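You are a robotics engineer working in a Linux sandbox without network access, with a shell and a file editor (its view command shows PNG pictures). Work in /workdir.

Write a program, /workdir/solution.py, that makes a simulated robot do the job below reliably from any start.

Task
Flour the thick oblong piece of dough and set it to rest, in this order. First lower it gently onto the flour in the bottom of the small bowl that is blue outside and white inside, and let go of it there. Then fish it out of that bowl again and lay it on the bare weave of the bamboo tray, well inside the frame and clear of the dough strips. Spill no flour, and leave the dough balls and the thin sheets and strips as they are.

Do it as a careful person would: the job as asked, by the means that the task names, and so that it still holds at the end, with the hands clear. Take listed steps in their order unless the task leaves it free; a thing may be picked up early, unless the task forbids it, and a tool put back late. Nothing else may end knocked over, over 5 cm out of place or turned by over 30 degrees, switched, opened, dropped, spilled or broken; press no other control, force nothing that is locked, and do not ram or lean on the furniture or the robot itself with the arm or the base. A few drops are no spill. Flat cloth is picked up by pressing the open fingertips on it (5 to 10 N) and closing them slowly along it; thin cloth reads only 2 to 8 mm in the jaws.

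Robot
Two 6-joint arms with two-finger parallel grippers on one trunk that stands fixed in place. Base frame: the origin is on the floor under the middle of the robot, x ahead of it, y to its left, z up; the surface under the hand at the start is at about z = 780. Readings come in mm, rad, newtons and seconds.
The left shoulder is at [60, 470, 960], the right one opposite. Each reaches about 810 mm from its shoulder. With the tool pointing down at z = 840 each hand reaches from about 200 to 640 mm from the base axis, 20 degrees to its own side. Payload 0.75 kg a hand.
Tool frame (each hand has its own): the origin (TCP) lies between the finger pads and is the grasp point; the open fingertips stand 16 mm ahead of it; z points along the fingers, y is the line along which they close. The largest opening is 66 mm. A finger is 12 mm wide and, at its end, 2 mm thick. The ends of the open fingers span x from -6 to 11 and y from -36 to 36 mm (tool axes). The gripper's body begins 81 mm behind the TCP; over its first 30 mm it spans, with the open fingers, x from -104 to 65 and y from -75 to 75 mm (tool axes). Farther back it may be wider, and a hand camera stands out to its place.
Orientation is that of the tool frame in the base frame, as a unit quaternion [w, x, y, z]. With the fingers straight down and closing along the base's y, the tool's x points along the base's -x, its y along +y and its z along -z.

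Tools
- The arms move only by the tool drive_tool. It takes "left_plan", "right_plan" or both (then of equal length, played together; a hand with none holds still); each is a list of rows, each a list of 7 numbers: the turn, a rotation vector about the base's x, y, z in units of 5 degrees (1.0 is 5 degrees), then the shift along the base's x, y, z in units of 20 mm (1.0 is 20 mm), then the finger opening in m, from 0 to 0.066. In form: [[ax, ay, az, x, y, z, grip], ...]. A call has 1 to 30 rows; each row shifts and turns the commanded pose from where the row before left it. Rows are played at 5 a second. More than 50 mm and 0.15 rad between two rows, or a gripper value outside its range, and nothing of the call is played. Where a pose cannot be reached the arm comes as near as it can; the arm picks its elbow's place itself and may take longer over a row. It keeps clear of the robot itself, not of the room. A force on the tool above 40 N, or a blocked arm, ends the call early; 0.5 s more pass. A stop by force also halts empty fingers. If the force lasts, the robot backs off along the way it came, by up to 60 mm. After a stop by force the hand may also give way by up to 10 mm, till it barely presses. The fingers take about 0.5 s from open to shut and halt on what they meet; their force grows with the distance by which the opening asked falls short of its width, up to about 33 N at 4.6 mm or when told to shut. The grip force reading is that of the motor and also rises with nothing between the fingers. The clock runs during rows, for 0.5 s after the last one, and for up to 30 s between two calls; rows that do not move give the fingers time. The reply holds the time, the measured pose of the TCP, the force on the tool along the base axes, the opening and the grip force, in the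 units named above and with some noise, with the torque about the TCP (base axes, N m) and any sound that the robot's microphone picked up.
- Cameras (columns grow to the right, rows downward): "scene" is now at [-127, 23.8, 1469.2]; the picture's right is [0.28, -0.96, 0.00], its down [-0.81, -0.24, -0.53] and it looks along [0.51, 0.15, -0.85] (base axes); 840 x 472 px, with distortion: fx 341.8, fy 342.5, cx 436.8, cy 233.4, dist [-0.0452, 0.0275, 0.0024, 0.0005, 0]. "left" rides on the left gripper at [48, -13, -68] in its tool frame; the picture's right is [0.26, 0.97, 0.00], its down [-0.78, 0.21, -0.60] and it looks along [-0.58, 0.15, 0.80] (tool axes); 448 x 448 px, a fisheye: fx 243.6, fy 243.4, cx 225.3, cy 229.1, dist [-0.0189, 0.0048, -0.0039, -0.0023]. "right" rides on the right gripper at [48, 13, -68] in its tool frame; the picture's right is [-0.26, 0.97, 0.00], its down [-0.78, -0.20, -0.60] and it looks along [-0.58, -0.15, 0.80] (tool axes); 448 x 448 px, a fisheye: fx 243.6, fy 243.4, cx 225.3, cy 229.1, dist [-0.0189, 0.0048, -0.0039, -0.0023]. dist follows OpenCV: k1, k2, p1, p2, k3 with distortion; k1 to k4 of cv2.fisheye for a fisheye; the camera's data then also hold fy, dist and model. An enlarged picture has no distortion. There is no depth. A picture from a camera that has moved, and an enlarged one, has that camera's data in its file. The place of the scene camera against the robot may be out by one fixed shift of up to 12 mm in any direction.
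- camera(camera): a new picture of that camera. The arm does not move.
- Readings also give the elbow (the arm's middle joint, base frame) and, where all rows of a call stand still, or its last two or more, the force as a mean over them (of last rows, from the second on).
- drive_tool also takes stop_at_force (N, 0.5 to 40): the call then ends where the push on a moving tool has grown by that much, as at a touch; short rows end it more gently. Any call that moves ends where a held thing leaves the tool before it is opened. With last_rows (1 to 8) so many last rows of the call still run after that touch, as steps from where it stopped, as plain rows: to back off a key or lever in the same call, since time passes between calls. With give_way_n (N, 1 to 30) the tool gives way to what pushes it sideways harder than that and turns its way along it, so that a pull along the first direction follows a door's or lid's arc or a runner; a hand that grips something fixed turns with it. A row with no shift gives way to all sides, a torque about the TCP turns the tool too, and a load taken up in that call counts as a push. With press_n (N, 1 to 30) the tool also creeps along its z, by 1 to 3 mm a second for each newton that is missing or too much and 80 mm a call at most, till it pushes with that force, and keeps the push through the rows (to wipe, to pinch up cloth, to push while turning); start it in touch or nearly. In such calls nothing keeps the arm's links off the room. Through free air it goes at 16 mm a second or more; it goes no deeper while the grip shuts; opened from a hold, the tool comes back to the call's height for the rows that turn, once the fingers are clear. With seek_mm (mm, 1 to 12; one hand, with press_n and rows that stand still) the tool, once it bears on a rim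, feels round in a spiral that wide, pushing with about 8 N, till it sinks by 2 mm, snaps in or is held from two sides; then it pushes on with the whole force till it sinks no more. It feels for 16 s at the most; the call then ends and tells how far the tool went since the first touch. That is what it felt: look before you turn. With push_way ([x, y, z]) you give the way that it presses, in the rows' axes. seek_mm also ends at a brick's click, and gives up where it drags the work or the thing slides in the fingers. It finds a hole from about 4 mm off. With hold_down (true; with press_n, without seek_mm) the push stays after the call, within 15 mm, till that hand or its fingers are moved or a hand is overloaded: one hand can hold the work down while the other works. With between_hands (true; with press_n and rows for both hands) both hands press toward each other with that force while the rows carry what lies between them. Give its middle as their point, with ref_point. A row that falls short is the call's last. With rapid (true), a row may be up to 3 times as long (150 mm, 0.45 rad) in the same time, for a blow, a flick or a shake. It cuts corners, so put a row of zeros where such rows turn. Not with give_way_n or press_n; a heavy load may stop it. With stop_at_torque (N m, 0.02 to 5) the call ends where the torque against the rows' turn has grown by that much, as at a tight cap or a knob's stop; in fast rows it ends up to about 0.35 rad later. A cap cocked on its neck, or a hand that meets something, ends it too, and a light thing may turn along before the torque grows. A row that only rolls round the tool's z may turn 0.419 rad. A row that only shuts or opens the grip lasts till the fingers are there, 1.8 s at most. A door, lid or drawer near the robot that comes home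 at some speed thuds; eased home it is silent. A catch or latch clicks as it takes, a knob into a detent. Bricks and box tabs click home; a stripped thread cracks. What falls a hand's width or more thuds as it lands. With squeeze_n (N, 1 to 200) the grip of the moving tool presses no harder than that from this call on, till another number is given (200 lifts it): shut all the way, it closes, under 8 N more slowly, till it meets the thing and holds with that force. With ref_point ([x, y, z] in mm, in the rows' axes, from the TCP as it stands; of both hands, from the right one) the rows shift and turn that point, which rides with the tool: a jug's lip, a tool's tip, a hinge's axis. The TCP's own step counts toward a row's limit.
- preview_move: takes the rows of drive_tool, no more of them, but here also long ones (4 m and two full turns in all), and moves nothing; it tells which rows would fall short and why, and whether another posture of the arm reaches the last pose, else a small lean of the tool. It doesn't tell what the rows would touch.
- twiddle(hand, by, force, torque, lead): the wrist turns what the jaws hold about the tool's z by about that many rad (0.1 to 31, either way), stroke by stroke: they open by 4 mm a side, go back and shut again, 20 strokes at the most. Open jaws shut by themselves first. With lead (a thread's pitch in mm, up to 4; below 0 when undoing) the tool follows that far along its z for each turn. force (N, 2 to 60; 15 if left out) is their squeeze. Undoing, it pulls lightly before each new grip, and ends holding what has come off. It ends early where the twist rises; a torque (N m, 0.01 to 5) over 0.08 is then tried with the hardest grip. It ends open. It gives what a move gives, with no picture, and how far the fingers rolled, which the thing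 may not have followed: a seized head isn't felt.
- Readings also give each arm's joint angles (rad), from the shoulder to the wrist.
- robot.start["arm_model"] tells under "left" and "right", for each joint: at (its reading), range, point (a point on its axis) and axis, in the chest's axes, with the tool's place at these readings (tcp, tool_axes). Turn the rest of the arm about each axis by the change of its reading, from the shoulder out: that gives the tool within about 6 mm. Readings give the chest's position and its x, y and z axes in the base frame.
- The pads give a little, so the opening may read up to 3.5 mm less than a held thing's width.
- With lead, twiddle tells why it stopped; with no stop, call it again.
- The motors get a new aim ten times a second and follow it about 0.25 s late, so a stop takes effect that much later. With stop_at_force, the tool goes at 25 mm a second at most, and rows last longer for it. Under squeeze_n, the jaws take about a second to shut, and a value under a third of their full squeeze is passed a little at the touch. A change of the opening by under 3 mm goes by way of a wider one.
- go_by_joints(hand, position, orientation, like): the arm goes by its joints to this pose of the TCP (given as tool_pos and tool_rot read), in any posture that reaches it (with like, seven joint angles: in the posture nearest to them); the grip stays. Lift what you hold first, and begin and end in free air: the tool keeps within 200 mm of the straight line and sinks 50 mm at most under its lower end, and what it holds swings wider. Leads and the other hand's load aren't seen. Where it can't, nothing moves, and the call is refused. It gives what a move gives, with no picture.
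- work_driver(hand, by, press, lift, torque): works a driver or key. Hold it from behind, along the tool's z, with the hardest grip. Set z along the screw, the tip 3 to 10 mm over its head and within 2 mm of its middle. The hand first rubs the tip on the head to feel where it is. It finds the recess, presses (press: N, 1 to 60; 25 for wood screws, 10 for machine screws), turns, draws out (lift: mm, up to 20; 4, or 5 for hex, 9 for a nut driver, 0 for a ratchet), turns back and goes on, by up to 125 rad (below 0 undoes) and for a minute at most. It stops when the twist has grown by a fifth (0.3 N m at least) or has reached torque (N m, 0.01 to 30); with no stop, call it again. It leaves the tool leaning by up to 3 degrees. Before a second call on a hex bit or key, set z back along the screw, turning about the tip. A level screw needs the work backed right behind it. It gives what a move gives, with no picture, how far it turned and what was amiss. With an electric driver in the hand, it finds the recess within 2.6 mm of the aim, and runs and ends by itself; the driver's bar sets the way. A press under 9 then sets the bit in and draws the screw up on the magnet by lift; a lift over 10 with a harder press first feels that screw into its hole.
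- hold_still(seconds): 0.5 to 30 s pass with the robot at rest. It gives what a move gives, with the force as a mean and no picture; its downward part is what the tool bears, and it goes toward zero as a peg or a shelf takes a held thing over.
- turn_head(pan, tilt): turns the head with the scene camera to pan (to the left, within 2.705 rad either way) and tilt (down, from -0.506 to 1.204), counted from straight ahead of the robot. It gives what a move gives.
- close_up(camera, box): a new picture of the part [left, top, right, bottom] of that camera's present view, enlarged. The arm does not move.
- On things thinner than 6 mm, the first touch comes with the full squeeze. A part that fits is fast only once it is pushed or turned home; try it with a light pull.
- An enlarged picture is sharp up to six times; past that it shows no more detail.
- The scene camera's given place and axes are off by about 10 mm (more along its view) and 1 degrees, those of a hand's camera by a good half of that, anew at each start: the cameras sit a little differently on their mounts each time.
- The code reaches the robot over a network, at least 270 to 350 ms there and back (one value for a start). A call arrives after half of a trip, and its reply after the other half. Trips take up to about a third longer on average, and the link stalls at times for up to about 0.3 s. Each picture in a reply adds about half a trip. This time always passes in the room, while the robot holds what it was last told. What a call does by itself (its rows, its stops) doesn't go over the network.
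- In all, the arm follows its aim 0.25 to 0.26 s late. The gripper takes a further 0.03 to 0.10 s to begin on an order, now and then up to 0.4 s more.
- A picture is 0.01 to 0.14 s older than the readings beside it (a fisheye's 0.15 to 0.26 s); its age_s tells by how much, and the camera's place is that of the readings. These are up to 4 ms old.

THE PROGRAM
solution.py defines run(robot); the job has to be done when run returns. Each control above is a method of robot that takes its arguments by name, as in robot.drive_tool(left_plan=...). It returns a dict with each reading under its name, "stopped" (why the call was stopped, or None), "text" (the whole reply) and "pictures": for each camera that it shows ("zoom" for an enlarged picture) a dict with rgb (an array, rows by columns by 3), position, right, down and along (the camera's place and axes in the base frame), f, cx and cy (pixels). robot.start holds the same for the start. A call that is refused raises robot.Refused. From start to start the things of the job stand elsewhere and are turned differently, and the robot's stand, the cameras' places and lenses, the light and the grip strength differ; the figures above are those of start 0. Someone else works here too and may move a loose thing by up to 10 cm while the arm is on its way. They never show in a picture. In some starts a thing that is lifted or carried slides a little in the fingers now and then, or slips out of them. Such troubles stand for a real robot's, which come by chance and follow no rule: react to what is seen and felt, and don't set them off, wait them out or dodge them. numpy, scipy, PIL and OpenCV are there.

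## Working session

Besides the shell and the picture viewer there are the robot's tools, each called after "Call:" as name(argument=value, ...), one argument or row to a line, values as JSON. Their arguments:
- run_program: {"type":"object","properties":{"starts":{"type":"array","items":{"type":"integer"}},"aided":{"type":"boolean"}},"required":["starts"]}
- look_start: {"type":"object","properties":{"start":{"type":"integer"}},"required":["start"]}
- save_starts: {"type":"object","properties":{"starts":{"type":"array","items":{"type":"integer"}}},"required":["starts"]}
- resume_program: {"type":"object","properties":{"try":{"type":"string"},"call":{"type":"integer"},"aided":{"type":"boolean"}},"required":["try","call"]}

Start 0 reads:
t: 0.0
left_tool_pos: [355.8, 342.6, 1126.5]
left_tool_rot: [-0.005, 0.001, 1.0, 0.002]
left_force: [0.1, -0.2, 0.4]
left_ft_torque: [0.03, 0.09, -0.01]
left_finger_gap: 65.9
left_finger_force: 0.1
left_joint angles: [0.407, -0.098, 0.0, 1.461, 0.0, 1.787, 0.403]
left_elbow: [87.1, 459.3, 1263.8]
right_tool_pos: [289.8, -12.8, 1032.2]
right_tool_rot: [-0.003, 0.0, 1.0, -0.006]
right_force: [0.0, 1.2, 0.4]
right_ft_torque: [-0.05, 0.03, 0.03]
right_finger_gap: 65.8
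right_finger_force: 0.0
right_joint angles: [1.105, 0.611, 0.0, 0.757, 0.0, 1.787, 1.105]
right_elbow: [161.5, -274.0, 1172.7]
chest position: [-0.1, -0.1, 959.9]
chest axes: [[1.0, -0.0002, 0.0], [0.0002, 1.0, 0.0], [0.0, 0.0, 1.0]]
head pan, tilt: [0.288, 1.009]
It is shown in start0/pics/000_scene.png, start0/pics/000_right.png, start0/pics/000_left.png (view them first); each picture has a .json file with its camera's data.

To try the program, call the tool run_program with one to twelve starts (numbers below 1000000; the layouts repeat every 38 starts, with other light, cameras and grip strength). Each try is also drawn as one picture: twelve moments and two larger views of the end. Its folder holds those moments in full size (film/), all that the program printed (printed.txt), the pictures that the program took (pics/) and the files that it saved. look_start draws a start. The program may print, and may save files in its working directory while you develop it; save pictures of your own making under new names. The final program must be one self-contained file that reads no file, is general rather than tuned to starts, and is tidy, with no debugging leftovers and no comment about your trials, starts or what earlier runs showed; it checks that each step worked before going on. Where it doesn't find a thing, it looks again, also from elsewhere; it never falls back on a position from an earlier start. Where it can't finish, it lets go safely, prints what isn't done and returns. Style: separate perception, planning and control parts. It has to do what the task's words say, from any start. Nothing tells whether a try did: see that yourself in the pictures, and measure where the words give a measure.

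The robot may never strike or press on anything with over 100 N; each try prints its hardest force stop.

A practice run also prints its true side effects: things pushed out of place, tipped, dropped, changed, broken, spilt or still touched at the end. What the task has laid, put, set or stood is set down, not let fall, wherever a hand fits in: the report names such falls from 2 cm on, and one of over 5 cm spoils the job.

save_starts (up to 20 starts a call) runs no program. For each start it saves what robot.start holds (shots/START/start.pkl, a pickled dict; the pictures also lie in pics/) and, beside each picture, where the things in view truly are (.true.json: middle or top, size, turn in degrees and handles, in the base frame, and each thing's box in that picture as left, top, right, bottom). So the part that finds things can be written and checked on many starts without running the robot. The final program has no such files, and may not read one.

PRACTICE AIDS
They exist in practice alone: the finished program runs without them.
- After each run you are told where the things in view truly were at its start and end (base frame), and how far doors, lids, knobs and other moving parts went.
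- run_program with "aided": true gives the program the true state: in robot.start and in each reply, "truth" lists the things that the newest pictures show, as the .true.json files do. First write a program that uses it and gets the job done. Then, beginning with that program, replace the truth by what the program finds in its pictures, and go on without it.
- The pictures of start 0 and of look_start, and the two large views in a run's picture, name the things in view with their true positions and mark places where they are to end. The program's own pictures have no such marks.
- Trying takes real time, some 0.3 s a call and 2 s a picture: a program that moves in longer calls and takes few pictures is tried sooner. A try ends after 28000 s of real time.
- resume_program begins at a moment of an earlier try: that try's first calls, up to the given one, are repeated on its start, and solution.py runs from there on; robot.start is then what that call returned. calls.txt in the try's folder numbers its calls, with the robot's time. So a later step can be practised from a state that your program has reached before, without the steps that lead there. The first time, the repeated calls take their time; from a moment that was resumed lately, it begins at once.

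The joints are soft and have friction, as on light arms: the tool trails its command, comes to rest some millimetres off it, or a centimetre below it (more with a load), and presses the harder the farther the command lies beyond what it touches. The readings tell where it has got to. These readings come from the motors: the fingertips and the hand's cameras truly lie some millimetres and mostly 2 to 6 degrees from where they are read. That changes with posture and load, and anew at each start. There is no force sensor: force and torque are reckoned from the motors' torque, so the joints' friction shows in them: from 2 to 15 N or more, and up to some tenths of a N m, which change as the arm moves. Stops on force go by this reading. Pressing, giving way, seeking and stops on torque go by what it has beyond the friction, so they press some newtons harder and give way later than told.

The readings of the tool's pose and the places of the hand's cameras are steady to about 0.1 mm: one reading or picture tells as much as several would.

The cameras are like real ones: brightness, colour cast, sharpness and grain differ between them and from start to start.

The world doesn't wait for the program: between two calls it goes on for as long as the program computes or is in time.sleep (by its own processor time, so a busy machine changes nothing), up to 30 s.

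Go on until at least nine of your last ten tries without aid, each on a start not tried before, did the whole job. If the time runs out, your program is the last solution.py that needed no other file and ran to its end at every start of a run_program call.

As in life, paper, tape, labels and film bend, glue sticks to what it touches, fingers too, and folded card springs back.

```bash
cd /workdir; ls -laR . | head -50; cat start0/pics/*.json; nproc; free -g; python3 -c "import cv2, scipy, numpy; print(cv2.__version__, scipy.__version__, numpy.__version__)"; pip list 2>/dev/null | head -80
```

```text
.:
total 16
drwxr-xr-x  4 agent agent 4096 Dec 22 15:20 .
drwxr-xr-x 22 root  root  4096 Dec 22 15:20 ..
drwxr-xr-x  2 agent agent 4096 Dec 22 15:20 pics
drwxr-xr-x  3 agent agent 4096 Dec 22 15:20 start0

./pics:
total 8
drwxr-xr-x 2 agent agent 4096 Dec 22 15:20 .
drwxr-xr-x 4 agent agent 4096 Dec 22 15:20 ..

./start0:
total 12
drwxr-xr-x 3 agent agent 4096 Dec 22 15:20 .
drwxr-xr-x 4 agent agent 4096 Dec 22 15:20 ..
drwxr-xr-x 2 agent agent 4096 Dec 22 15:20 pics

./start0/pics:
total 1056
drwxr-xr-x 2 agent agent   4096 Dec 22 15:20 .
drwxr-xr-x 3 agent agent   4096 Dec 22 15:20 ..
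-rw-r--r-- 1 agent agent    273 Jan  1  1970 000_left.json
-rw-r--r-- 1 agent agent 258172 Jan  1  1970 000_left.png
-rw-r--r-- 1 agent agent    274 Jan  1  1970 000_right.json
-rw-r--r-- 1 agent agent 255197 Jan  1  1970 000_right.png
-rw-r--r-- 1 agent agent    274 Jan  1  1970 000_scene.json
-rw-r--r-- 1 agent agent 540661 Jan  1  1970 000_scene.png
{"position": [309.0, 329.4, 1194.7], "right": [-0.2531, 0.9675, 0.0052], "down": [0.781, 0.2011, 0.5912], "along": [0.5709, 0.1537, -0.8064], "f": 243.6, "cx": 225.3, "cy": 229.1, "fy": 243.4, "dist": [-0.0189, 0.0048, -0.0039, -0.0023], "model": "fisheye", "age_s": 0.156}{"position": [242.3, 0.0, 1101.0], "right": [0.2561, 0.9665, -0.0137], "down": [0.7791, -0.1981, 0.5948], "along": [0.5721, -0.1629, -0.8037], "f": 243.6, "cx": 225.3, "cy": 229.1, "fy": 243.4, "dist": [-0.0189, 0.0048, -0.0039, -0.0023], "model": "fisheye", "age_s": 0.194}{"position": [-127.0, 23.8, 1469.2], "right": [0.2845, -0.9587, 0.0], "down": [-0.8115, -0.2409, -0.5324], "along": [0.5104, 0.1515, -0.8465], "f": 341.8, "cx": 436.8, "cy": 233.4, "fy": 342.5, "dist": [-0.0452, 0.0275, 0.0024, 0.0005, 0], "model": "radial", "age_s": 0.109}2
               total        used        free      shared  buff/cache   available
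Mem:               3           0           3           0           0           3
Swap:              0           0           0
4.12.0 1.16.1 2.3.5
```

View /workdir/start0/pics/000_scene.png

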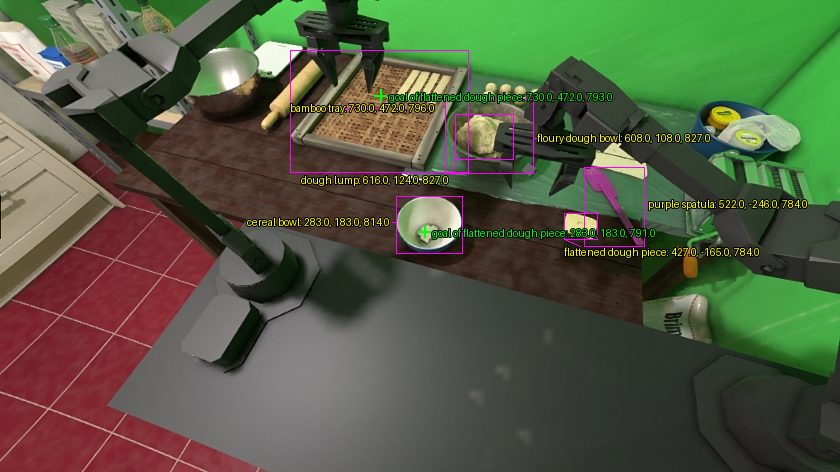

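View /workdir/start0/pics/000_right.png

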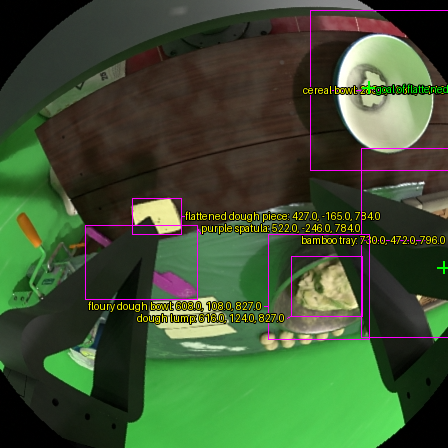

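View /workdir/start0/pics/000_left.png

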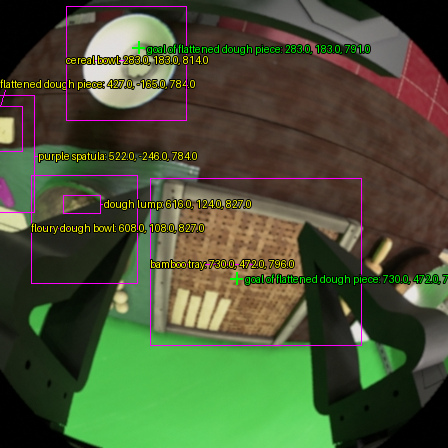

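Call:
save_starts(
  starts=[0,1,2,3,4,5,6,7,8,9,10,11,12,13,14,15,16,17,18,19],
)

```text
shots/0: start.pkl, pics/000_scene.true.json, pics/000_right.true.json, pics/000_left.true.json
shots/1: start.pkl, pics/000_scene.true.json, pics/000_right.true.json, pics/000_left.true.json
shots/2: start.pkl, pics/000_scene.true.json, pics/000_right.true.json, pics/000_left.true.json
shots/3: start.pkl, pics/000_scene.true.json, pics/000_right.true.json, pics/000_left.true.json
shots/4: start.pkl, pics/000_scene.true.json, pics/000_right.true.json, pics/000_left.true.json
shots/5: start.pkl, pics/000_scene.true.json, pics/000_right.true.json, pics/000_left.true.json
shots/6: start.pkl, pics/000_scene.true.json, pics/000_right.true.json, pics/000_left.true.json
shots/7: start.pkl, pics/000_scene.true.json, pics/000_right.true.json, pics/000_left.true.json
shots/8: start.pkl, pics/000_scene.true.json, pics/000_right.true.json, pics/000_left.true.json
shots/9: start.pkl, pics/000_scene.true.json, pics/000_right.true.json, pics/000_left.true.json
shots/10: start.pkl, pics/000_scene.true.json, pics/000_right.true.json, pics/000_left.true.json
shots/11: start.pkl, pics/000_scene.true.json, pics/000_right.true.json, pics/000_left.true.json
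shots/12: start.pkl, pics/000_scene.true.json, pics/000_right.true.json, pics/000_left.true.json
shots/13: start.pkl, pics/000_scene.true.json, pics/000_right.true.json, pics/000_left.true.json
shots/14: start.pkl, pics/000_scene.true.json, pics/000_right.true.json, pics/000_left.true.json
shots/15: start.pkl, pics/000_scene.true.json, pics/000_right.true.json, pics/000_left.true.json
shots/16: start.pkl, pics/000_scene.true.json, pics/000_right.true.json, pics/000_left.true.json
shots/17: start.pkl, pics/000_scene.true.json, pics/000_right.true.json, pics/000_left.true.json
shots/18: start.pkl, pics/000_scene.true.json, pics/000_right.true.json, pics/000_left.true.json
shots/19: start.pkl, pics/000_scene.true.json, pics/000_right.true.json, pics/000_left.true.json
```

Call:
save_starts(
  starts=[20,21,22,23,24,25,26,27,28,29,30,31,32,33,34,35,36,37,38,39],
)

```text
shots/20: start.pkl, pics/000_scene.true.json, pics/000_right.true.json, pics/000_left.true.json
shots/21: start.pkl, pics/000_scene.true.json, pics/000_right.true.json, pics/000_left.true.json
shots/22: start.pkl, pics/000_scene.true.json, pics/000_right.true.json, pics/000_left.true.json
shots/23: start.pkl, pics/000_scene.true.json, pics/000_right.true.json, pics/000_left.true.json
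shots/24: start.pkl, pics/000_scene.true.json, pics/000_right.true.json, pics/000_left.true.json
shots/25: start.pkl, pics/000_scene.true.json, pics/000_right.true.json, pics/000_left.true.json
shots/26: start.pkl, pics/000_scene.true.json, pics/000_right.true.json, pics/000_left.true.json
shots/27: start.pkl, pics/000_scene.true.json, pics/000_right.true.json, pics/000_left.true.json
shots/28: start.pkl, pics/000_scene.true.json, pics/000_right.true.json, pics/000_left.true.json
shots/29: start.pkl, pics/000_scene.true.json, pics/000_right.true.json, pics/000_left.true.json
shots/30: start.pkl, pics/000_scene.true.json, pics/000_right.true.json, pics/000_left.true.json
shots/31: start.pkl, pics/000_scene.true.json, pics/000_right.true.json, pics/000_left.true.json
shots/32: start.pkl, pics/000_scene.true.json, pics/000_right.true.json, pics/000_left.true.json
shots/33: start.pkl, pics/000_scene.true.json, pics/000_right.true.json, pics/000_left.true.json
shots/34: start.pkl, pics/000_scene.true.json, pics/000_right.true.json, pics/000_left.true.json
shots/35: start.pkl, pics/000_scene.true.json, pics/000_right.true.json, pics/000_left.true.json
shots/36: start.pkl, pics/000_scene.true.json, pics/000_right.true.json, pics/000_left.true.json
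shots/37: start.pkl, pics/000_scene.true.json, pics/000_right.true.json, pics/000_left.true.json
shots/38: start.pkl, pics/000_scene.true.json, pics/000_right.true.json, pics/000_left.true.json
shots/39: start.pkl, pics/000_scene.true.json, pics/000_right.true.json, pics/000_left.true.json
```

```bash
cd /workdir; ls shots/0/pics; cat shots/0/pics/000_scene.true.json; python3 -c "
import pickle
d=pickle.load(open('shots/0/start.pkl','rb'))
for k,v in d.items():
    if k!='pictures': print(k,':',v)
for k,v in d['pictures'].items():
    print(k,{a:(b if a!='rgb' else b.shape) for a,b in v.items()})
"
```

```text
000_left.json
000_left.png
000_left.true.json
000_right.json
000_right.png
000_right.true.json
000_scene.json
000_scene.png
000_scene.true.json
{"time_s": 0.0, "things": [{"name": "flattened dough piece", "centre": [427.0, -165.0, 784.0], "corners": [[450.0, -132.0, 788.0], [401.0, -132.0, 782.0], [397.0, -195.0, 782.0], [446.0, -201.0, 788.0]], "top_z": 789.0, "box": [564, 213, 597, 239]}, {"name": "cereal bowl", "centre": [283.0, 183.0, 814.0], "size": [150.0, 148.0, 68.0], "yaw": -112.0, "tilt": 0, "foot_top_z": [780.0, 848.0], "box": [396, 196, 462, 253]}, {"name": "bamboo tray", "centre": [730.0, 472.0, 796.0], "size": [420.0, 490.0, 32.0], "yaw": -90.0, "tilt": 0, "foot_top_z": [780.0, 812.0], "box": [290, 50, 468, 172]}, {"name": "floury dough bowl", "centre": [608.0, 108.0, 827.0], "size": [252.0, 248.0, 94.0], "yaw": -90.0, "tilt": 0, "foot_top_z": [780.0, 875.0], "box": [445, 99, 533, 173]}, {"name": "dough lump", "centre": [616.0, 124.0, 827.0], "corners": [[698.0, 122.0, 829.0], [602.0, 205.0, 822.0], [543.0, 101.0, 809.0], [634.0, 36.0, 820.0]], "top_z": 893.0, "box": [455, 114, 513, 159]}, {"name": "purple spatula", "centre": [522.0, -246.0, 784.0],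 "size": [266.0, 60.0, 8.0], "yaw": -151.0, "tilt": 0, "foot_top_z": [780.0, 788.0], "box": [584, 167, 644, 246]}]}stopped : None
text : t: 0.0
left_tool_pos: [355.8, 342.6, 1126.5]
left_tool_rot: [-0.005, 0.001, 1.0, 0.002]
left_force: [0.1, -0.2, 0.4]
left_ft_torque: [0.03, 0.09, -0.01]
left_finger_gap: 65.9
left_finger_force: 0.1
left_joint angles: [0.407, -0.098, 0.0, 1.461, 0.0, 1.787, 0.403]
left_elbow: [87.1, 459.3, 1263.8]
right_tool_pos: [289.8, -12.8, 1032.2]
right_tool_rot: [-0.003, 0.0, 1.0, -0.006]
right_force: [0.0, 1.2, 0.4]
right_ft_torque: [-0.05, 0.03, 0.03]
right_finger_gap: 65.8
right_finger_force: 0.0
right_joint angles: [1.105, 0.611, 0.0, 0.757, 0.0, 1.787, 1.105]
right_elbow: [161.5, -274.0, 1172.7]
chest position: [-0.1, -0.1, 959.9]
chest axes: [[1.0, -0.0002, 0.0], [0.0002, 1.0, 0.0], [0.0, 0.0, 1.0]]
head pan, tilt: [0.288, 1.009]
t : 0.0
left_tool_pos : [355.8, 342.6, 1126.5]
left_tool_rot : [-0.005, 0.001, 1.0, 0.002]
left_force : [0.1, -0.2, 0.4]
left_ft_torque : [0.03, 0.09, -0.01]
left_finger_gap : 65.9
left_finger_force : 0.1
left_joint angles : [0.407, -0.098, 0.0, 1.461, 0.0, 1.787, 0.403]
left_elbow : [87.1, 459.3, 1263.8]
right_tool_pos : [289.8, -12.8, 1032.2]
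right_tool_rot : [-0.003, 0.0, 1.0, -0.006]
right_force : [0.0, 1.2, 0.4]
right_ft_torque : [-0.05, 0.03, 0.03]
right_finger_gap : 65.8
right_finger_force : 0.0
right_joint angles : [1.105, 0.611, 0.0, 0.757, 0.0, 1.787, 1.105]
right_elbow : [161.5, -274.0, 1172.7]
chest position : [-0.1, -0.1, 959.9]
chest axes : [[1.0, -0.0002, 0.0], [0.0002, 1.0, 0.0], [0.0, 0.0, 1.0]]
head pan, tilt : [0.288, 1.009]
arm_model : {'left': {'at': [0.40649, -0.09739, 0.0, 1.46154, 0.00052, 1.78687, 0.40369], 'range': [[-3.05433, 3.05433], [-1.81514, 1.22173], [0.0, 0.0], [0.03491, 3.10669], [-3.05433, 3.05433], [-1.8326, 2.19911], [-3.05433, 3.05433]], 'point': [[60.0, 470.0, -48.0], [60.0, 470.0, 0.0], [60.0, 470.0, 0.0], [87.7, 458.1, 304.4], [267.5, 380.7, 345.4], [357.4, 342.0, 365.9], [356.4, 342.3, 261.2]], 'axis': [[0.0, 0.0, -1.0], [0.3954, 0.9185, 0.0], [0.0, 0.0, 0.0], [0.3954, 0.9185, 0.0], [-0.899, 0.387, -0.2051], [0.3955, 0.9185, -0.0005], [0.0089, -0.0032, 1.0]], 'slides': [False, False, False, False, False, False, False], 'tcp': [355.7, 342.6, 166.2], 'tool_axes': [[-1.0, 0.0021, 0.0081], [0.0021, 1.0, 0.0032], [-0.0081, 0.0032, -1.0]]}, 'right': {'at': [1.10532, 0.61104, 0.0, 0.75677, 0.0007, 1.78809, 1.10392], 'range': [[-3.05433, 3.05433], [-1.81514, 1.22173], [0.0, 0.0], [0.03491, 3.10669], [-3.05433, 3.05433], [-1.8326, 2.19911], [-3.05433, 3.05433]], 'point': [[60.0, -470.0, -48.1], [60.0, -470.0, 0.0], [60.0, -470.0, 0.0], [159.1, -272.6, 211.5], [247.1, -97.5, 251.8], [291.0, -10.0, 272.0], [290.3, -11.3, 167.3]], 'axis': [[0.0, 0.0, 1.0], [-0.8936, 0.4488, 0.0], [0.0, 0.0, 0.0], [-0.8936, 0.4488, 0.0], [0.4396, 0.8753, 0.2015], [-0.8937, 0.4487, 0.0006], [-0.007, -0.0126, -0.9999]], 'slides': [False, False, False, False, False, False, False], 'tcp': [289.7, -12.5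, 72.3], 'tool_axes': [[-1.0, -0.0008, 0.0062], [-0.0008, 0.9999, -0.0126], [-0.0062, -0.0126, -0.9999]]}}
scene {'position': array([-127. ,   23.8, 1469.2]), 'right': array([ 0.2845, -0.9587,  0.    ]), 'down': array([-0.8115, -0.2409, -0.5324]), 'along': array([ 0.5104,  0.1515, -0.8465]), 'f': 341.8, 'cx': 436.8, 'cy': 233.4, 'fy': 342.5, 'dist': array([-0.0452,  0.0275,  0.0024,  0.0005,  0.    ]), 'model': 'radial', 'age_s': 0.109, 'rgb': (472, 840, 3)}
right {'position': array([ 242.3,    0. , 1101. ]), 'right': array([ 0.2561,  0.9665, -0.0137]), 'down': array([ 0.7791, -0.1981,  0.5948]), 'along': array([ 0.5721, -0.1629, -0.8037]), 'f': 243.6, 'cx': 225.3, 'cy': 229.1, 'fy': 243.4, 'dist': array([-0.0189,  0.0048, -0.0039, -0.0023]), 'model': 'fisheye', 'age_s': 0.194, 'rgb': (448, 448, 3)}
left {'position': array([ 309. ,  329.4, 1194.7]), 'right': array([-0.2531,  0.9675,  0.0052]), 'down': array([0.781 , 0.2011, 0.5912]), 'along': array([ 0.5709,  0.1537, -0.8064]), 'f': 243.6, 'cx': 225.3, 'cy': 229.1, 'fy': 243.4, 'dist': array([-0.0189,  0.0048, -0.0039, -0.0023]), 'model': 'fisheye', 'age_s': 0.156, 'rgb': (448, 448, 3)}
```

```bash
cd /workdir; mkdir -p dev; cat > dev/list.py <<'E'
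import pickle,json,numpy as np
for s in range(40):
    d=pickle.load(open(f'shots/{s}/start.pkl','rb'))
    T={}
    for c in ['scene','left','right']:
        for t in json.load(open(f'shots/{s}/pics/000_{c}.true.json'))['things']:
            T.setdefault(t['name'],t)
    p=T.get('flattened dough piece');b=T.get('cereal bowl');tr=T.get('bamboo tray')
    c=np.array(p['corners'])
    e=[c[(i+1)%4]-c[i] for i in range(4)]
    print(s,'L',d['left_tool_pos'],'R',d['right_tool_pos'],d['head pan, tilt'],d['chest position'])
    print('   dough',p['centre'],p['top_z'],[(round(np.linalg.norm(x[:2])),round(np.degrees(np.arctan2(x[1],x[0])))) for x in e],'bowl',b['centre'],b['size'],'tray',tr['centre'],tr['size'],tr['yaw'])
    print('     ',[(k,v['centre']) for k,v in T.items() if k not in('flattened dough piece','cereal bowl','bamboo tray')])
E
python3 dev/list.py
```

```text
0 L [355.8, 342.6, 1126.5] R [289.8, -12.8, 1032.2] [0.288, 1.009] [-0.1, -0.1, 959.9]
   dough [427.0, -165.0, 784.0] 789.0 [(49, 180), (63, -94), (49, -7), (69, 87)] bowl [283.0, 183.0, 814.0] [150.0, 148.0, 68.0] tray [730.0, 472.0, 796.0] [420.0, 490.0, 32.0] -90.0
      [('floury dough bowl', [608.0, 108.0, 827.0]), ('dough lump', [616.0, 124.0, 827.0]), ('purple spatula', [522.0, -246.0, 784.0])]
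1 L [323.1, 265.2, 1059.8] R [353.3, -27.3, 1031.4] [0.339, 0.965] [-0.0, -0.2, 960.0]
   dough [427.0, -215.0, 784.0] 789.0 [(49, 180), (63, -94), (49, -7), (69, 87)] bowl [280.0, 116.0, 814.0] [150.0, 148.0, 68.0] tray [742.0, 454.0, 796.0] [420.0, 490.0, 32.0] 89.0
      [('floury dough bowl', [608.0, 58.0, 827.0]), ('dough lump', [616.0, 74.0, 827.0]), ('purple spatula', [522.0, -296.0, 784.0])]
2 L [306.7, 178.5, 1115.6] R [277.3, -84.8, 1079.0] [-0.185, 1.004] [-0.0, 0.0, 960.2]
   dough [427.0, -265.0, 784.0] 789.0 [(49, 180), (63, -94), (49, -7), (69, 87)] bowl [328.0, -4.0, 814.0] [150.0, 148.0, 68.0] tray [730.0, 373.0, 796.0] [420.0, 490.0, 32.0] -90.0
      [('floury dough bowl', [608.0, 8.0, 827.0]), ('dough lump', [616.0, 24.0, 827.0])]
3 L [396.7, 398.5, 1107.1] R [352.3, -35.9, 1031.9] [0.019, 0.853] [-0.1, 0.1, 960.0]
   dough [427.0, -215.0, 784.0] 789.0 [(49, 180), (63, -94), (49, -7), (69, 87)] bowl [303.0, 143.0, 814.0] [150.0, 148.0, 68.0] tray [680.0, 440.0, 796.0] [420.0, 490.0, 32.0] -95.0
      [('floury dough bowl', [608.0, 58.0, 827.0]), ('dough lump', [616.0, 74.0, 827.0]), ('purple spatula', [522.0, -296.0, 784.0])]
4 L [287.5, 207.9, 1136.8] R [284.2, -55.4, 1071.0] [-0.124, 0.838] [-0.0, -0.2, 959.8]
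   dough [427.0, -215.0, 784.0] 789.0 [(49, 180), (63, -94), (49, -7), (69, 87)] bowl [373.0, 93.0, 814.0] [150.0, 148.0, 68.0] tray [730.0, 423.0, 796.0] [420.0, 490.0, 32.0] -90.0
      [('floury dough bowl', [608.0, 58.0, 827.0]), ('dough lump', [616.0, 74.0, 827.0]), ('purple spatula', [522.0, -296.0, 784.0])]
5 L [298.7, 190.9, 1114.6] R [265.7, -117.4, 1090.2] [0.169, 0.841] [-0.2, 0.1, 960.1]
   dough [477.0, -215.0, 784.0] 789.0 [(49, 180), (63, -94), (49, -7), (69, 87)] bowl [325.0, -41.0, 814.0] [150.0, 148.0, 68.0] tray [775.0, 445.0, 796.0] [420.0, 490.0, 32.0] 93.0
      []
6 L [345.2, 324.8, 1088.8] R [351.2, -46.2, 1032.7] [-0.208, 0.915] [0.0, 0.0, 960.2]
   dough [427.0, -215.0, 784.0] 789.0 [(50, 180), (63, -93), (49, -7), (69, 87)] bowl [328.0, 155.0, 814.0] [150.0, 148.0, 68.0] tray [730.0, 422.0, 796.0] [420.0, 490.0, 32.0] -90.0
      [('floury dough bowl', [608.0, 58.0, 827.0]), ('dough lump', [616.0, 74.0, 827.0]), ('purple spatula', [522.0, -296.0, 784.0])]
7 L [364.7, 258.6, 1057.8] R [352.7, -33.9, 1031.9] [-0.148, 0.792] [-0.2, 0.0, 959.9]
   dough [427.0, -165.0, 784.0] 789.0 [(49, 180), (63, -94), (49, -7), (69, 87)] bowl [304.0, 57.0, 814.0] [150.0, 148.0, 68.0] tray [730.0, 473.0, 796.0] [420.0, 490.0, 32.0] -90.0
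      [('floury dough bowl', [608.0, 108.0, 827.0]), ('dough lump', [616.0, 124.0, 827.0]), ('purple spatula', [522.0, -246.0, 784.0])]
8 L [337.3, 248.5, 1059.8] R [353.5, -27.2, 1032.3] [0.421, 0.932] [-0.0, 0.0, 960.0]
   dough [477.0, -215.0, 784.0] 789.0 [(49, 180), (63, -94), (49, -7), (69, 87)] bowl [326.0, 125.0, 814.0] [150.0, 148.0, 68.0] tray [780.0, 423.0, 796.0] [420.0, 490.0, 32.0] -90.0
      [('floury dough bowl', [658.0, 58.0, 827.0]), ('dough lump', [666.0, 74.0, 827.0]), ('purple spatula', [572.0, -296.0, 784.0])]
9 L [353.3, 224.0, 1062.8] R [343.4, -85.0, 1032.9] [-0.195, 0.859] [0.0, -0.1, 960.0]
   dough [427.0, -265.0, 784.0] 789.0 [(49, 180), (63, -94), (49, -7), (69, 87)] bowl [322.0, 58.0, 814.0] [150.0, 148.0, 68.0] tray [730.0, 373.0, 796.0] [420.0, 490.0, 32.0] -90.0
      [('floury dough bowl', [608.0, 8.0, 827.0]), ('dough lump', [616.0, 24.0, 827.0]), ('purple spatula', [522.0, -346.0, 784.0])]
10 L [327.2, 137.5, 1034.3] R [265.0, -117.5, 1101.1] [0.087, 0.785] [-0.1, 0.2, 960.2]
   dough [427.0, -215.0, 784.0] 789.0 [(49, 180), (63, -94), (49, -7), (69, 87)] bowl [350.0, -80.0, 814.0] [150.0, 148.0, 68.0] tray [730.0, 423.0, 796.0] [420.0, 490.0, 32.0] -90.0
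      [('floury dough bowl', [608.0, 58.0, 827.0]), ('dough lump', [616.0, 74.0, 827.0])]
11 L [318.6, 155.5, 1061.2] R [335.6, -113.4, 1033.1] [0.12, 0.904] [-0.1, 0.1, 959.8]
   dough [427.0, -265.0, 784.0] 789.0 [(50, 180), (63, -93), (49, -7), (69, 87)] bowl [324.0, 48.0, 814.0] [150.0, 148.0, 68.0] tray [743.0, 414.0, 796.0] [420.0, 490.0, 32.0] 89.0
      [('floury dough bowl', [608.0, 8.0, 827.0]), ('dough lump', [616.0, 24.0, 827.0]), ('purple spatula', [522.0, -346.0, 784.0])]
12 L [307.4, 176.9, 1086.4] R [284.7, -54.9, 1062.7] [0.328, 0.78] [-0.0, -0.1, 960.2]
   dough [477.0, -215.0, 784.0] 789.0 [(49, 180), (63, -94), (49, -7), (69, 87)] bowl [365.0, 30.0, 814.0] [150.0, 148.0, 68.0] tray [740.0, 459.0, 796.0] [420.0, 490.0, 32.0] 95.0
      []
13 L [268.5, 110.6, 1088.4] R [317.3, -157.7, 1065.4] [0.005, 0.927] [0.1, -0.0, 960.1]
   dough [477.0, -265.0, 784.0] 789.0 [(49, 180), (63, -94), (49, -7), (69, 87)] bowl [412.0, -47.0, 814.0] [150.0, 148.0, 68.0] tray [780.0, 373.0, 796.0] [420.0, 490.0, 32.0] -90.0
      [('purple spatula', [572.0, -346.0, 784.0])]
14 L [335.8, 111.1, 1033.7] R [319.5, -153.1, 1034.3] [-0.264, 1.108] [0.0, -0.2, 960.1]
   dough [427.0, -265.0, 784.0] 789.0 [(50, 180), (63, -93), (49, -7), (69, 87)] bowl [361.0, -108.0, 814.0] [150.0, 148.0, 68.0] tray [730.0, 372.0, 796.0] [420.0, 490.0, 32.0] -90.0
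      [('dough lump', [616.0, 24.0, 827.0]), ('floury dough bowl', [608.0, 8.0, 827.0]), ('purple spatula', [522.0, -346.0, 784.0])]
15 L [265.7, 117.8, 1096.4] R [277.2, -85.2, 1094.7] [0.375, 0.927] [-0.0, -0.1, 960.0]
   dough [477.0, -215.0, 784.0] 789.0 [(49, 180), (63, -94), (49, -7), (69, 87)] bowl [392.0, -64.0, 814.0] [150.0, 148.0, 68.0] tray [783.0, 412.0, 796.0] [420.0, 490.0, 32.0] -89.0
      []
16 L [363.0, 208.4, 1034.0] R [269.5, -107.3, 1086.7] [-0.18, 1.107] [0.0, -0.1, 960.1]
   dough [427.0, -215.0, 784.0] 789.0 [(50, 180), (63, -93), (49, -7), (69, 87)] bowl [323.0, -62.0, 814.0] [150.0, 148.0, 68.0] tray [730.0, 422.0, 796.0] [420.0, 490.0, 32.0] -90.0
      [('dough lump', [616.0, 74.0, 827.0]), ('floury dough bowl', [608.0, 58.0, 827.0]), ('purple spatula', [522.0, -296.0, 784.0])]
17 L [327.3, 261.7, 1110.7] R [277.6, -84.3, 1052.9] [-0.087, 0.984] [-0.0, -0.1, 960.0]
   dough [477.0, -215.0, 784.0] 789.0 [(49, 180), (63, -94), (49, -7), (69, 87)] bowl [345.0, 71.0, 814.0] [150.0, 148.0, 68.0] tray [780.0, 423.0, 796.0] [420.0, 490.0, 32.0] -90.0
      []
18 L [318.4, 156.4, 1070.0] R [337.2, -107.6, 1033.1] [0.375, 0.871] [0.0, -0.1, 960.0]
   dough [427.0, -215.0, 784.0] 789.0 [(50, 180), (63, -93), (49, -7), (69, 87)] bowl [284.0, 14.0, 814.0] [150.0, 148.0, 68.0] tray [730.0, 422.0, 796.0] [420.0, 490.0, 32.0] -90.0
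      [('purple spatula', [522.0, -296.0, 784.0]), ('floury dough bowl', [608.0, 58.0, 827.0]), ('dough lump', [616.0, 74.0, 827.0]), ('pasta machine crank', [503.0, -495.0, 871.0])]
19 L [274.5, 95.4, 1091.4] R [329.7, -129.0, 1033.6] [0.054, 0.808] [-0.1, -0.2, 960.0]
   dough [477.0, -265.0, 784.0] 789.0 [(49, 180), (63, -94), (49, -7), (69, 87)] bowl [436.0, -109.0, 814.0] [150.0, 148.0, 68.0] tray [780.0, 373.0, 796.0] [420.0, 490.0, 32.0] -90.0
      [('purple spatula', [572.0, -346.0, 784.0]), ('floury dough bowl', [658.0, 8.0, 827.0]), ('dough lump', [666.0, 24.0, 827.0])]
20 L [316.0, 160.8, 1057.4] R [343.6, -85.5, 1033.2] [-0.19, 0.841] [0.1, 0.1, 960.1]
   dough [427.0, -215.0, 784.0] 789.0 [(49, 180), (63, -94), (49, -7), (69, 87)] bowl [301.0, 7.0, 814.0] [150.0, 148.0, 68.0] tray [745.0, 433.0, 796.0] [420.0, 490.0, 32.0] 95.0
      [('floury dough bowl', [608.0, 58.0, 827.0]), ('purple spatula', [522.0, -296.0, 784.0]), ('dough lump', [616.0, 74.0, 827.0])]
21 L [311.7, 168.4, 1075.4] R [336.1, -110.7, 1032.8] [-0.15, 0.876] [-0.1, -0.1, 959.9]
   dough [427.0, -215.0, 784.0] 789.0 [(50, 180), (63, -93), (49, -7), (69, 87)] bowl [285.0, -27.0, 814.0] [150.0, 148.0, 68.0] tray [700.0, 452.0, 796.0] [420.0, 490.0, 32.0] 92.0
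      [('purple spatula', [522.0, -296.0, 784.0]), ('floury dough bowl', [608.0, 58.0, 827.0]), ('dough lump', [616.0, 74.0, 827.0])]
22 L [290.6, 203.3, 1145.3] R [287.9, -33.8, 1056.4] [-0.059, 0.805] [0.1, -0.0, 960.2]
   dough [427.0, -215.0, 784.0] 789.0 [(50, 180), (63, -93), (49, -7), (69, 87)] bowl [277.0, 59.0, 814.0] [150.0, 148.0, 68.0] tray [731.0, 456.0, 796.0] [420.0, 490.0, 32.0] 86.0
      [('floury dough bowl', [608.0, 58.0, 827.0]), ('dough lump', [616.0, 74.0, 827.0])]
23 L [310.4, 170.9, 1090.7] R [340.8, -95.3, 1033.1] [0.227, 0.958] [-0.0, -0.1, 959.9]
   dough [427.0, -215.0, 784.0] 789.0 [(49, 180), (63, -94), (49, -7), (69, 87)] bowl [310.0, -8.0, 814.0] [150.0, 148.0, 68.0] tray [719.0, 419.0, 796.0] [420.0, 490.0, 32.0] -87.0
      [('purple spatula', [522.0, -296.0, 784.0]), ('floury dough bowl', [608.0, 58.0, 827.0]), ('dough lump', [616.0, 74.0, 827.0])]
24 L [328.7, 259.4, 1110.3] R [347.1, -69.7, 1032.7] [0.239, 0.942] [0.0, 0.1, 960.0]
   dough [427.0, -215.0, 784.0] 789.0 [(50, 180), (63, -93), (49, -7), (69, 87)] bowl [376.0, 146.0, 814.0] [150.0, 148.0, 68.0] tray [730.0, 422.0, 796.0] [420.0, 490.0, 32.0] -90.0
      [('floury dough bowl', [608.0, 58.0, 827.0]), ('dough lump', [616.0, 74.0, 827.0]), ('purple spatula', [522.0, -296.0, 784.0])]
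25 L [291.7, 201.1, 1127.2] R [289.6, -4.3, 1031.7] [-0.094, 0.805] [-0.1, 0.0, 960.2]
   dough [427.0, -215.0, 784.0] 789.0 [(50, 180), (63, -93), (49, -7), (69, 87)] bowl [347.0, 143.0, 814.0] [150.0, 148.0, 68.0] tray [683.0, 469.0, 796.0] [420.0, 490.0, 32.0] -89.0
      [('floury dough bowl', [608.0, 58.0, 827.0]), ('dough lump', [616.0, 74.0, 827.0])]
26 L [285.9, 208.8, 1117.4] R [286.7, -44.8, 1056.4] [-0.141, 1.033] [-0.1, -0.1, 959.8]
   dough [427.0, -215.0, 784.0] 789.0 [(49, 180), (63, -94), (49, -7), (69, 87)] bowl [366.0, 116.0, 814.0] [150.0, 148.0, 68.0] tray [748.0, 445.0, 796.0] [420.0, 490.0, 32.0] -92.0
      [('floury dough bowl', [608.0, 58.0, 827.0]), ('dough lump', [616.0, 74.0, 827.0]), ('purple spatula', [522.0, -296.0, 784.0])]
27 L [328.6, 258.9, 1034.6] R [347.8, -66.0, 1032.2] [-0.068, 0.794] [0.1, -0.1, 959.7]
   dough [427.0, -215.0, 784.0] 789.0 [(50, 180), (63, -93), (49, -7), (69, 87)] bowl [285.0, 135.0, 814.0] [150.0, 148.0, 68.0] tray [653.0, 408.0, 796.0] [420.0, 490.0, 32.0] -90.0
      [('floury dough bowl', [608.0, 58.0, 827.0]), ('dough lump', [616.0, 74.0, 827.0]), ('purple spatula', [522.0, -296.0, 784.0])]
28 L [405.8, 245.8, 1034.1] R [277.9, -83.7, 1080.0] [-0.049, 0.951] [-0.0, 0.1, 959.8]
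   dough [477.0, -215.0, 784.0] 789.0 [(50, 180), (63, -93), (49, -7), (69, 87)] bowl [356.0, -31.0, 814.0] [150.0, 148.0, 68.0] tray [738.0, 454.0, 796.0] [420.0, 490.0, 32.0] 83.0
      [('dough lump', [666.0, 74.0, 827.0]), ('floury dough bowl', [658.0, 58.0, 827.0]), ('rested dough strip', [609.0, 497.0, 791.0])]
29 L [425.6, 355.6, 1059.4] R [280.2, -75.4, 1077.8] [-0.089, 1.061] [-0.1, 0.1, 959.9]
   dough [427.0, -215.0, 784.0] 789.0 [(49, 180), (63, -94), (49, -7), (69, 87)] bowl [302.0, 90.0, 814.0] [150.0, 148.0, 68.0] tray [730.0, 423.0, 796.0] [420.0, 490.0, 32.0] -90.0
      [('dough lump', [616.0, 74.0, 827.0]), ('floury dough bowl', [608.0, 58.0, 827.0]), ('purple spatula', [522.0, -296.0, 784.0])]
30 L [312.0, 168.6, 1054.9] R [345.2, -78.2, 1032.7] [-0.182, 0.686] [-0.0, 0.1, 960.0]
   dough [427.0, -215.0, 784.0] 789.0 [(50, 180), (63, -93), (49, -7), (69, 87)] bowl [383.0, 21.0, 814.0] [150.0, 148.0, 68.0] tray [743.0, 440.0, 796.0] [420.0, 490.0, 32.0] 86.0
      [('floury dough bowl', [608.0, 58.0, 827.0]), ('dough lump', [616.0, 74.0, 827.0]), ('purple spatula', [522.0, -296.0, 784.0])]
31 L [292.6, 199.9, 1104.6] R [344.3, -81.7, 1033.1] [-0.188, 1.052] [0.2, -0.0, 960.0]
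   dough [427.0, -215.0, 784.0] 789.0 [(49, 180), (63, -94), (49, -7), (69, 87)] bowl [346.0, 119.0, 814.0] [150.0, 148.0, 68.0] tray [730.0, 423.0, 796.0] [420.0, 490.0, 32.0] -90.0
      [('floury dough bowl', [608.0, 58.0, 827.0]), ('purple spatula', [522.0, -296.0, 784.0]), ('dough lump', [616.0, 74.0, 827.0])]
32 L [301.9, 186.3, 1129.8] R [342.7, -89.8, 1032.6] [0.159, 0.84] [0.1, -0.0, 959.9]
   dough [427.0, -215.0, 784.0] 789.0 [(49, 180), (63, -94), (49, -7), (69, 87)] bowl [290.0, 100.0, 814.0] [150.0, 148.0, 68.0] tray [755.0, 444.0, 796.0] [420.0, 490.0, 32.0] -90.0
      [('floury dough bowl', [608.0, 58.0, 827.0]), ('purple spatula', [522.0, -296.0, 784.0]), ('dough lump', [616.0, 74.0, 827.0])]
33 L [300.4, 188.3, 1130.6] R [288.8, -33.8, 1086.0] [-0.017, 0.778] [0.1, 0.1, 959.9]
   dough [427.0, -215.0, 784.0] 789.0 [(50, 180), (63, -93), (49, -7), (69, 87)] bowl [364.0, 120.0, 814.0] [150.0, 148.0, 68.0] tray [730.0, 422.0, 796.0] [420.0, 490.0, 32.0] -90.0
      [('floury dough bowl', [608.0, 58.0, 827.0]), ('dough lump', [616.0, 74.0, 827.0])]
34 L [364.6, 273.9, 1078.3] R [279.1, -77.9, 1065.2] [-0.087, 0.955] [0.1, -0.1, 960.0]
   dough [427.0, -215.0, 784.0] 789.0 [(49, 180), (63, -94), (49, -7), (69, 87)] bowl [369.0, 94.0, 814.0] [150.0, 148.0, 68.0] tray [741.0, 439.0, 796.0] [420.0, 490.0, 32.0] 89.0
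      [('dough lump', [616.0, 74.0, 827.0]), ('floury dough bowl', [608.0, 58.0, 827.0]), ('rested dough strip', [608.0, 468.0, 791.0]), ('purple spatula', [522.0, -296.0, 784.0])]
35 L [334.8, 251.6, 1104.6] R [348.7, -60.9, 1032.2] [-0.103, 1.056] [-0.1, 0.0, 960.1]
   dough [427.0, -215.0, 784.0] 789.0 [(50, 180), (63, -93), (49, -7), (69, 87)] bowl [328.0, 64.0, 814.0] [150.0, 148.0, 68.0] tray [730.0, 422.0, 796.0] [420.0, 490.0, 32.0] -90.0
      [('floury dough bowl', [608.0, 58.0, 827.0]), ('dough lump', [616.0, 74.0, 827.0]), ('purple spatula', [522.0, -296.0, 784.0])]
36 L [343.7, 239.5, 1072.1] R [287.6, -39.1, 1074.6] [0.183, 1.002] [-0.1, -0.0, 959.9]
   dough [427.0, -165.0, 784.0] 789.0 [(49, 180), (63, -94), (49, -7), (69, 87)] bowl [339.0, 76.0, 814.0] [150.0, 148.0, 68.0] tray [645.0, 496.0, 796.0] [420.0, 490.0, 32.0] 88.0
      [('dough lump', [616.0, 124.0, 827.0]), ('floury dough bowl', [608.0, 108.0, 827.0]), ('purple spatula', [522.0, -246.0, 784.0]), ('rested dough strip', [513.0, 527.0, 791.0])]
37 L [416.3, 349.4, 1060.2] R [346.3, -73.8, 1033.2] [-0.07, 1.009] [0.0, -0.2, 960.0]
   dough [477.0, -215.0, 784.0] 789.0 [(49, 180), (63, -94), (49, -7), (69, 87)] bowl [394.0, 103.0, 814.0] [150.0, 148.0, 68.0] tray [780.0, 423.0, 796.0] [420.0, 490.0, 32.0] -90.0
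      [('floury dough bowl', [658.0, 58.0, 827.0]), ('purple spatula', [572.0, -296.0, 784.0]), ('dough lump', [666.0, 74.0, 827.0])]
38 L [379.9, 426.0, 1076.1] R [353.8, -20.4, 1031.4] [0.033, 0.934] [-0.0, 0.1, 959.9]
   dough [427.0, -165.0, 784.0] 789.0 [(49, 180), (63, -94), (49, -7), (69, 87)] bowl [283.0, 183.0, 814.0] [150.0, 148.0, 68.0] tray [730.0, 473.0, 796.0] [420.0, 490.0, 32.0] -90.0
      [('floury dough bowl', [608.0, 108.0, 827.0]), ('dough lump', [616.0, 124.0, 827.0]), ('purple spatula', [522.0, -246.0, 784.0])]
39 L [318.5, 270.8, 1102.3] R [348.6, -62.6, 1032.4] [-0.152, 1.077] [-0.0, -0.1, 959.9]
   dough [427.0, -215.0, 784.0] 789.0 [(49, 180), (63, -94), (49, -7), (69, 87)] bowl [280.0, 116.0, 814.0] [150.0, 148.0, 68.0] tray [742.0, 454.0, 796.0] [420.0, 490.0, 32.0] 89.0
      [('floury dough bowl', [608.0, 58.0, 827.0]), ('dough lump', [616.0, 74.0, 827.0]), ('purple spatula', [522.0, -296.0, 784.0])]
```

```bash
cd /workdir; cat > dev/mont.py <<'E'
import sys,cv2,numpy as np
def mont(files,out,cols,scale=1.0,crop=None,labels=None):
    ims=[]
    for i,f in enumerate(files):
        im=cv2.imread(f) if isinstance(f,str) else f
        if crop: im=im[crop[1]:crop[3],crop[0]:crop[2]]
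        im=cv2.resize(im,None,fx=scale,fy=scale,interpolation=cv2.INTER_AREA if scale<1 else cv2.INTER_CUBIC)
        lab=labels[i] if labels else (f[-28:] if isinstance(f,str) else str(i))
        cv2.putText(im,str(lab),(3,14),0,0.45,(0,255,255),1)
        ims.append(im)
    h=max(i.shape[0] for i in ims);w=max(i.shape[1] for i in ims)
    rows=(len(ims)+cols-1)//cols
    M=np.zeros((rows*h,cols*w,3),np.uint8)
    for i,im in enumerate(ims):
        M[i//cols*h:i//cols*h+im.shape[0],i%cols*w:i%cols*w+im.shape[1]]=im
    cv2.imwrite(out,M)
if __name__=='__main__':
    mont(sys.argv[4:],sys.argv[1],int(sys.argv[2]),float(sys.argv[3]))
E
python3 dev/mont.py /tmp/m.png 3 0.75 $(for i in 1 2 3 4 5 6 7 8 9 10 11 12; do echo shots/$i/pics/000_scene.png; done)
```

```text
(no output)
```

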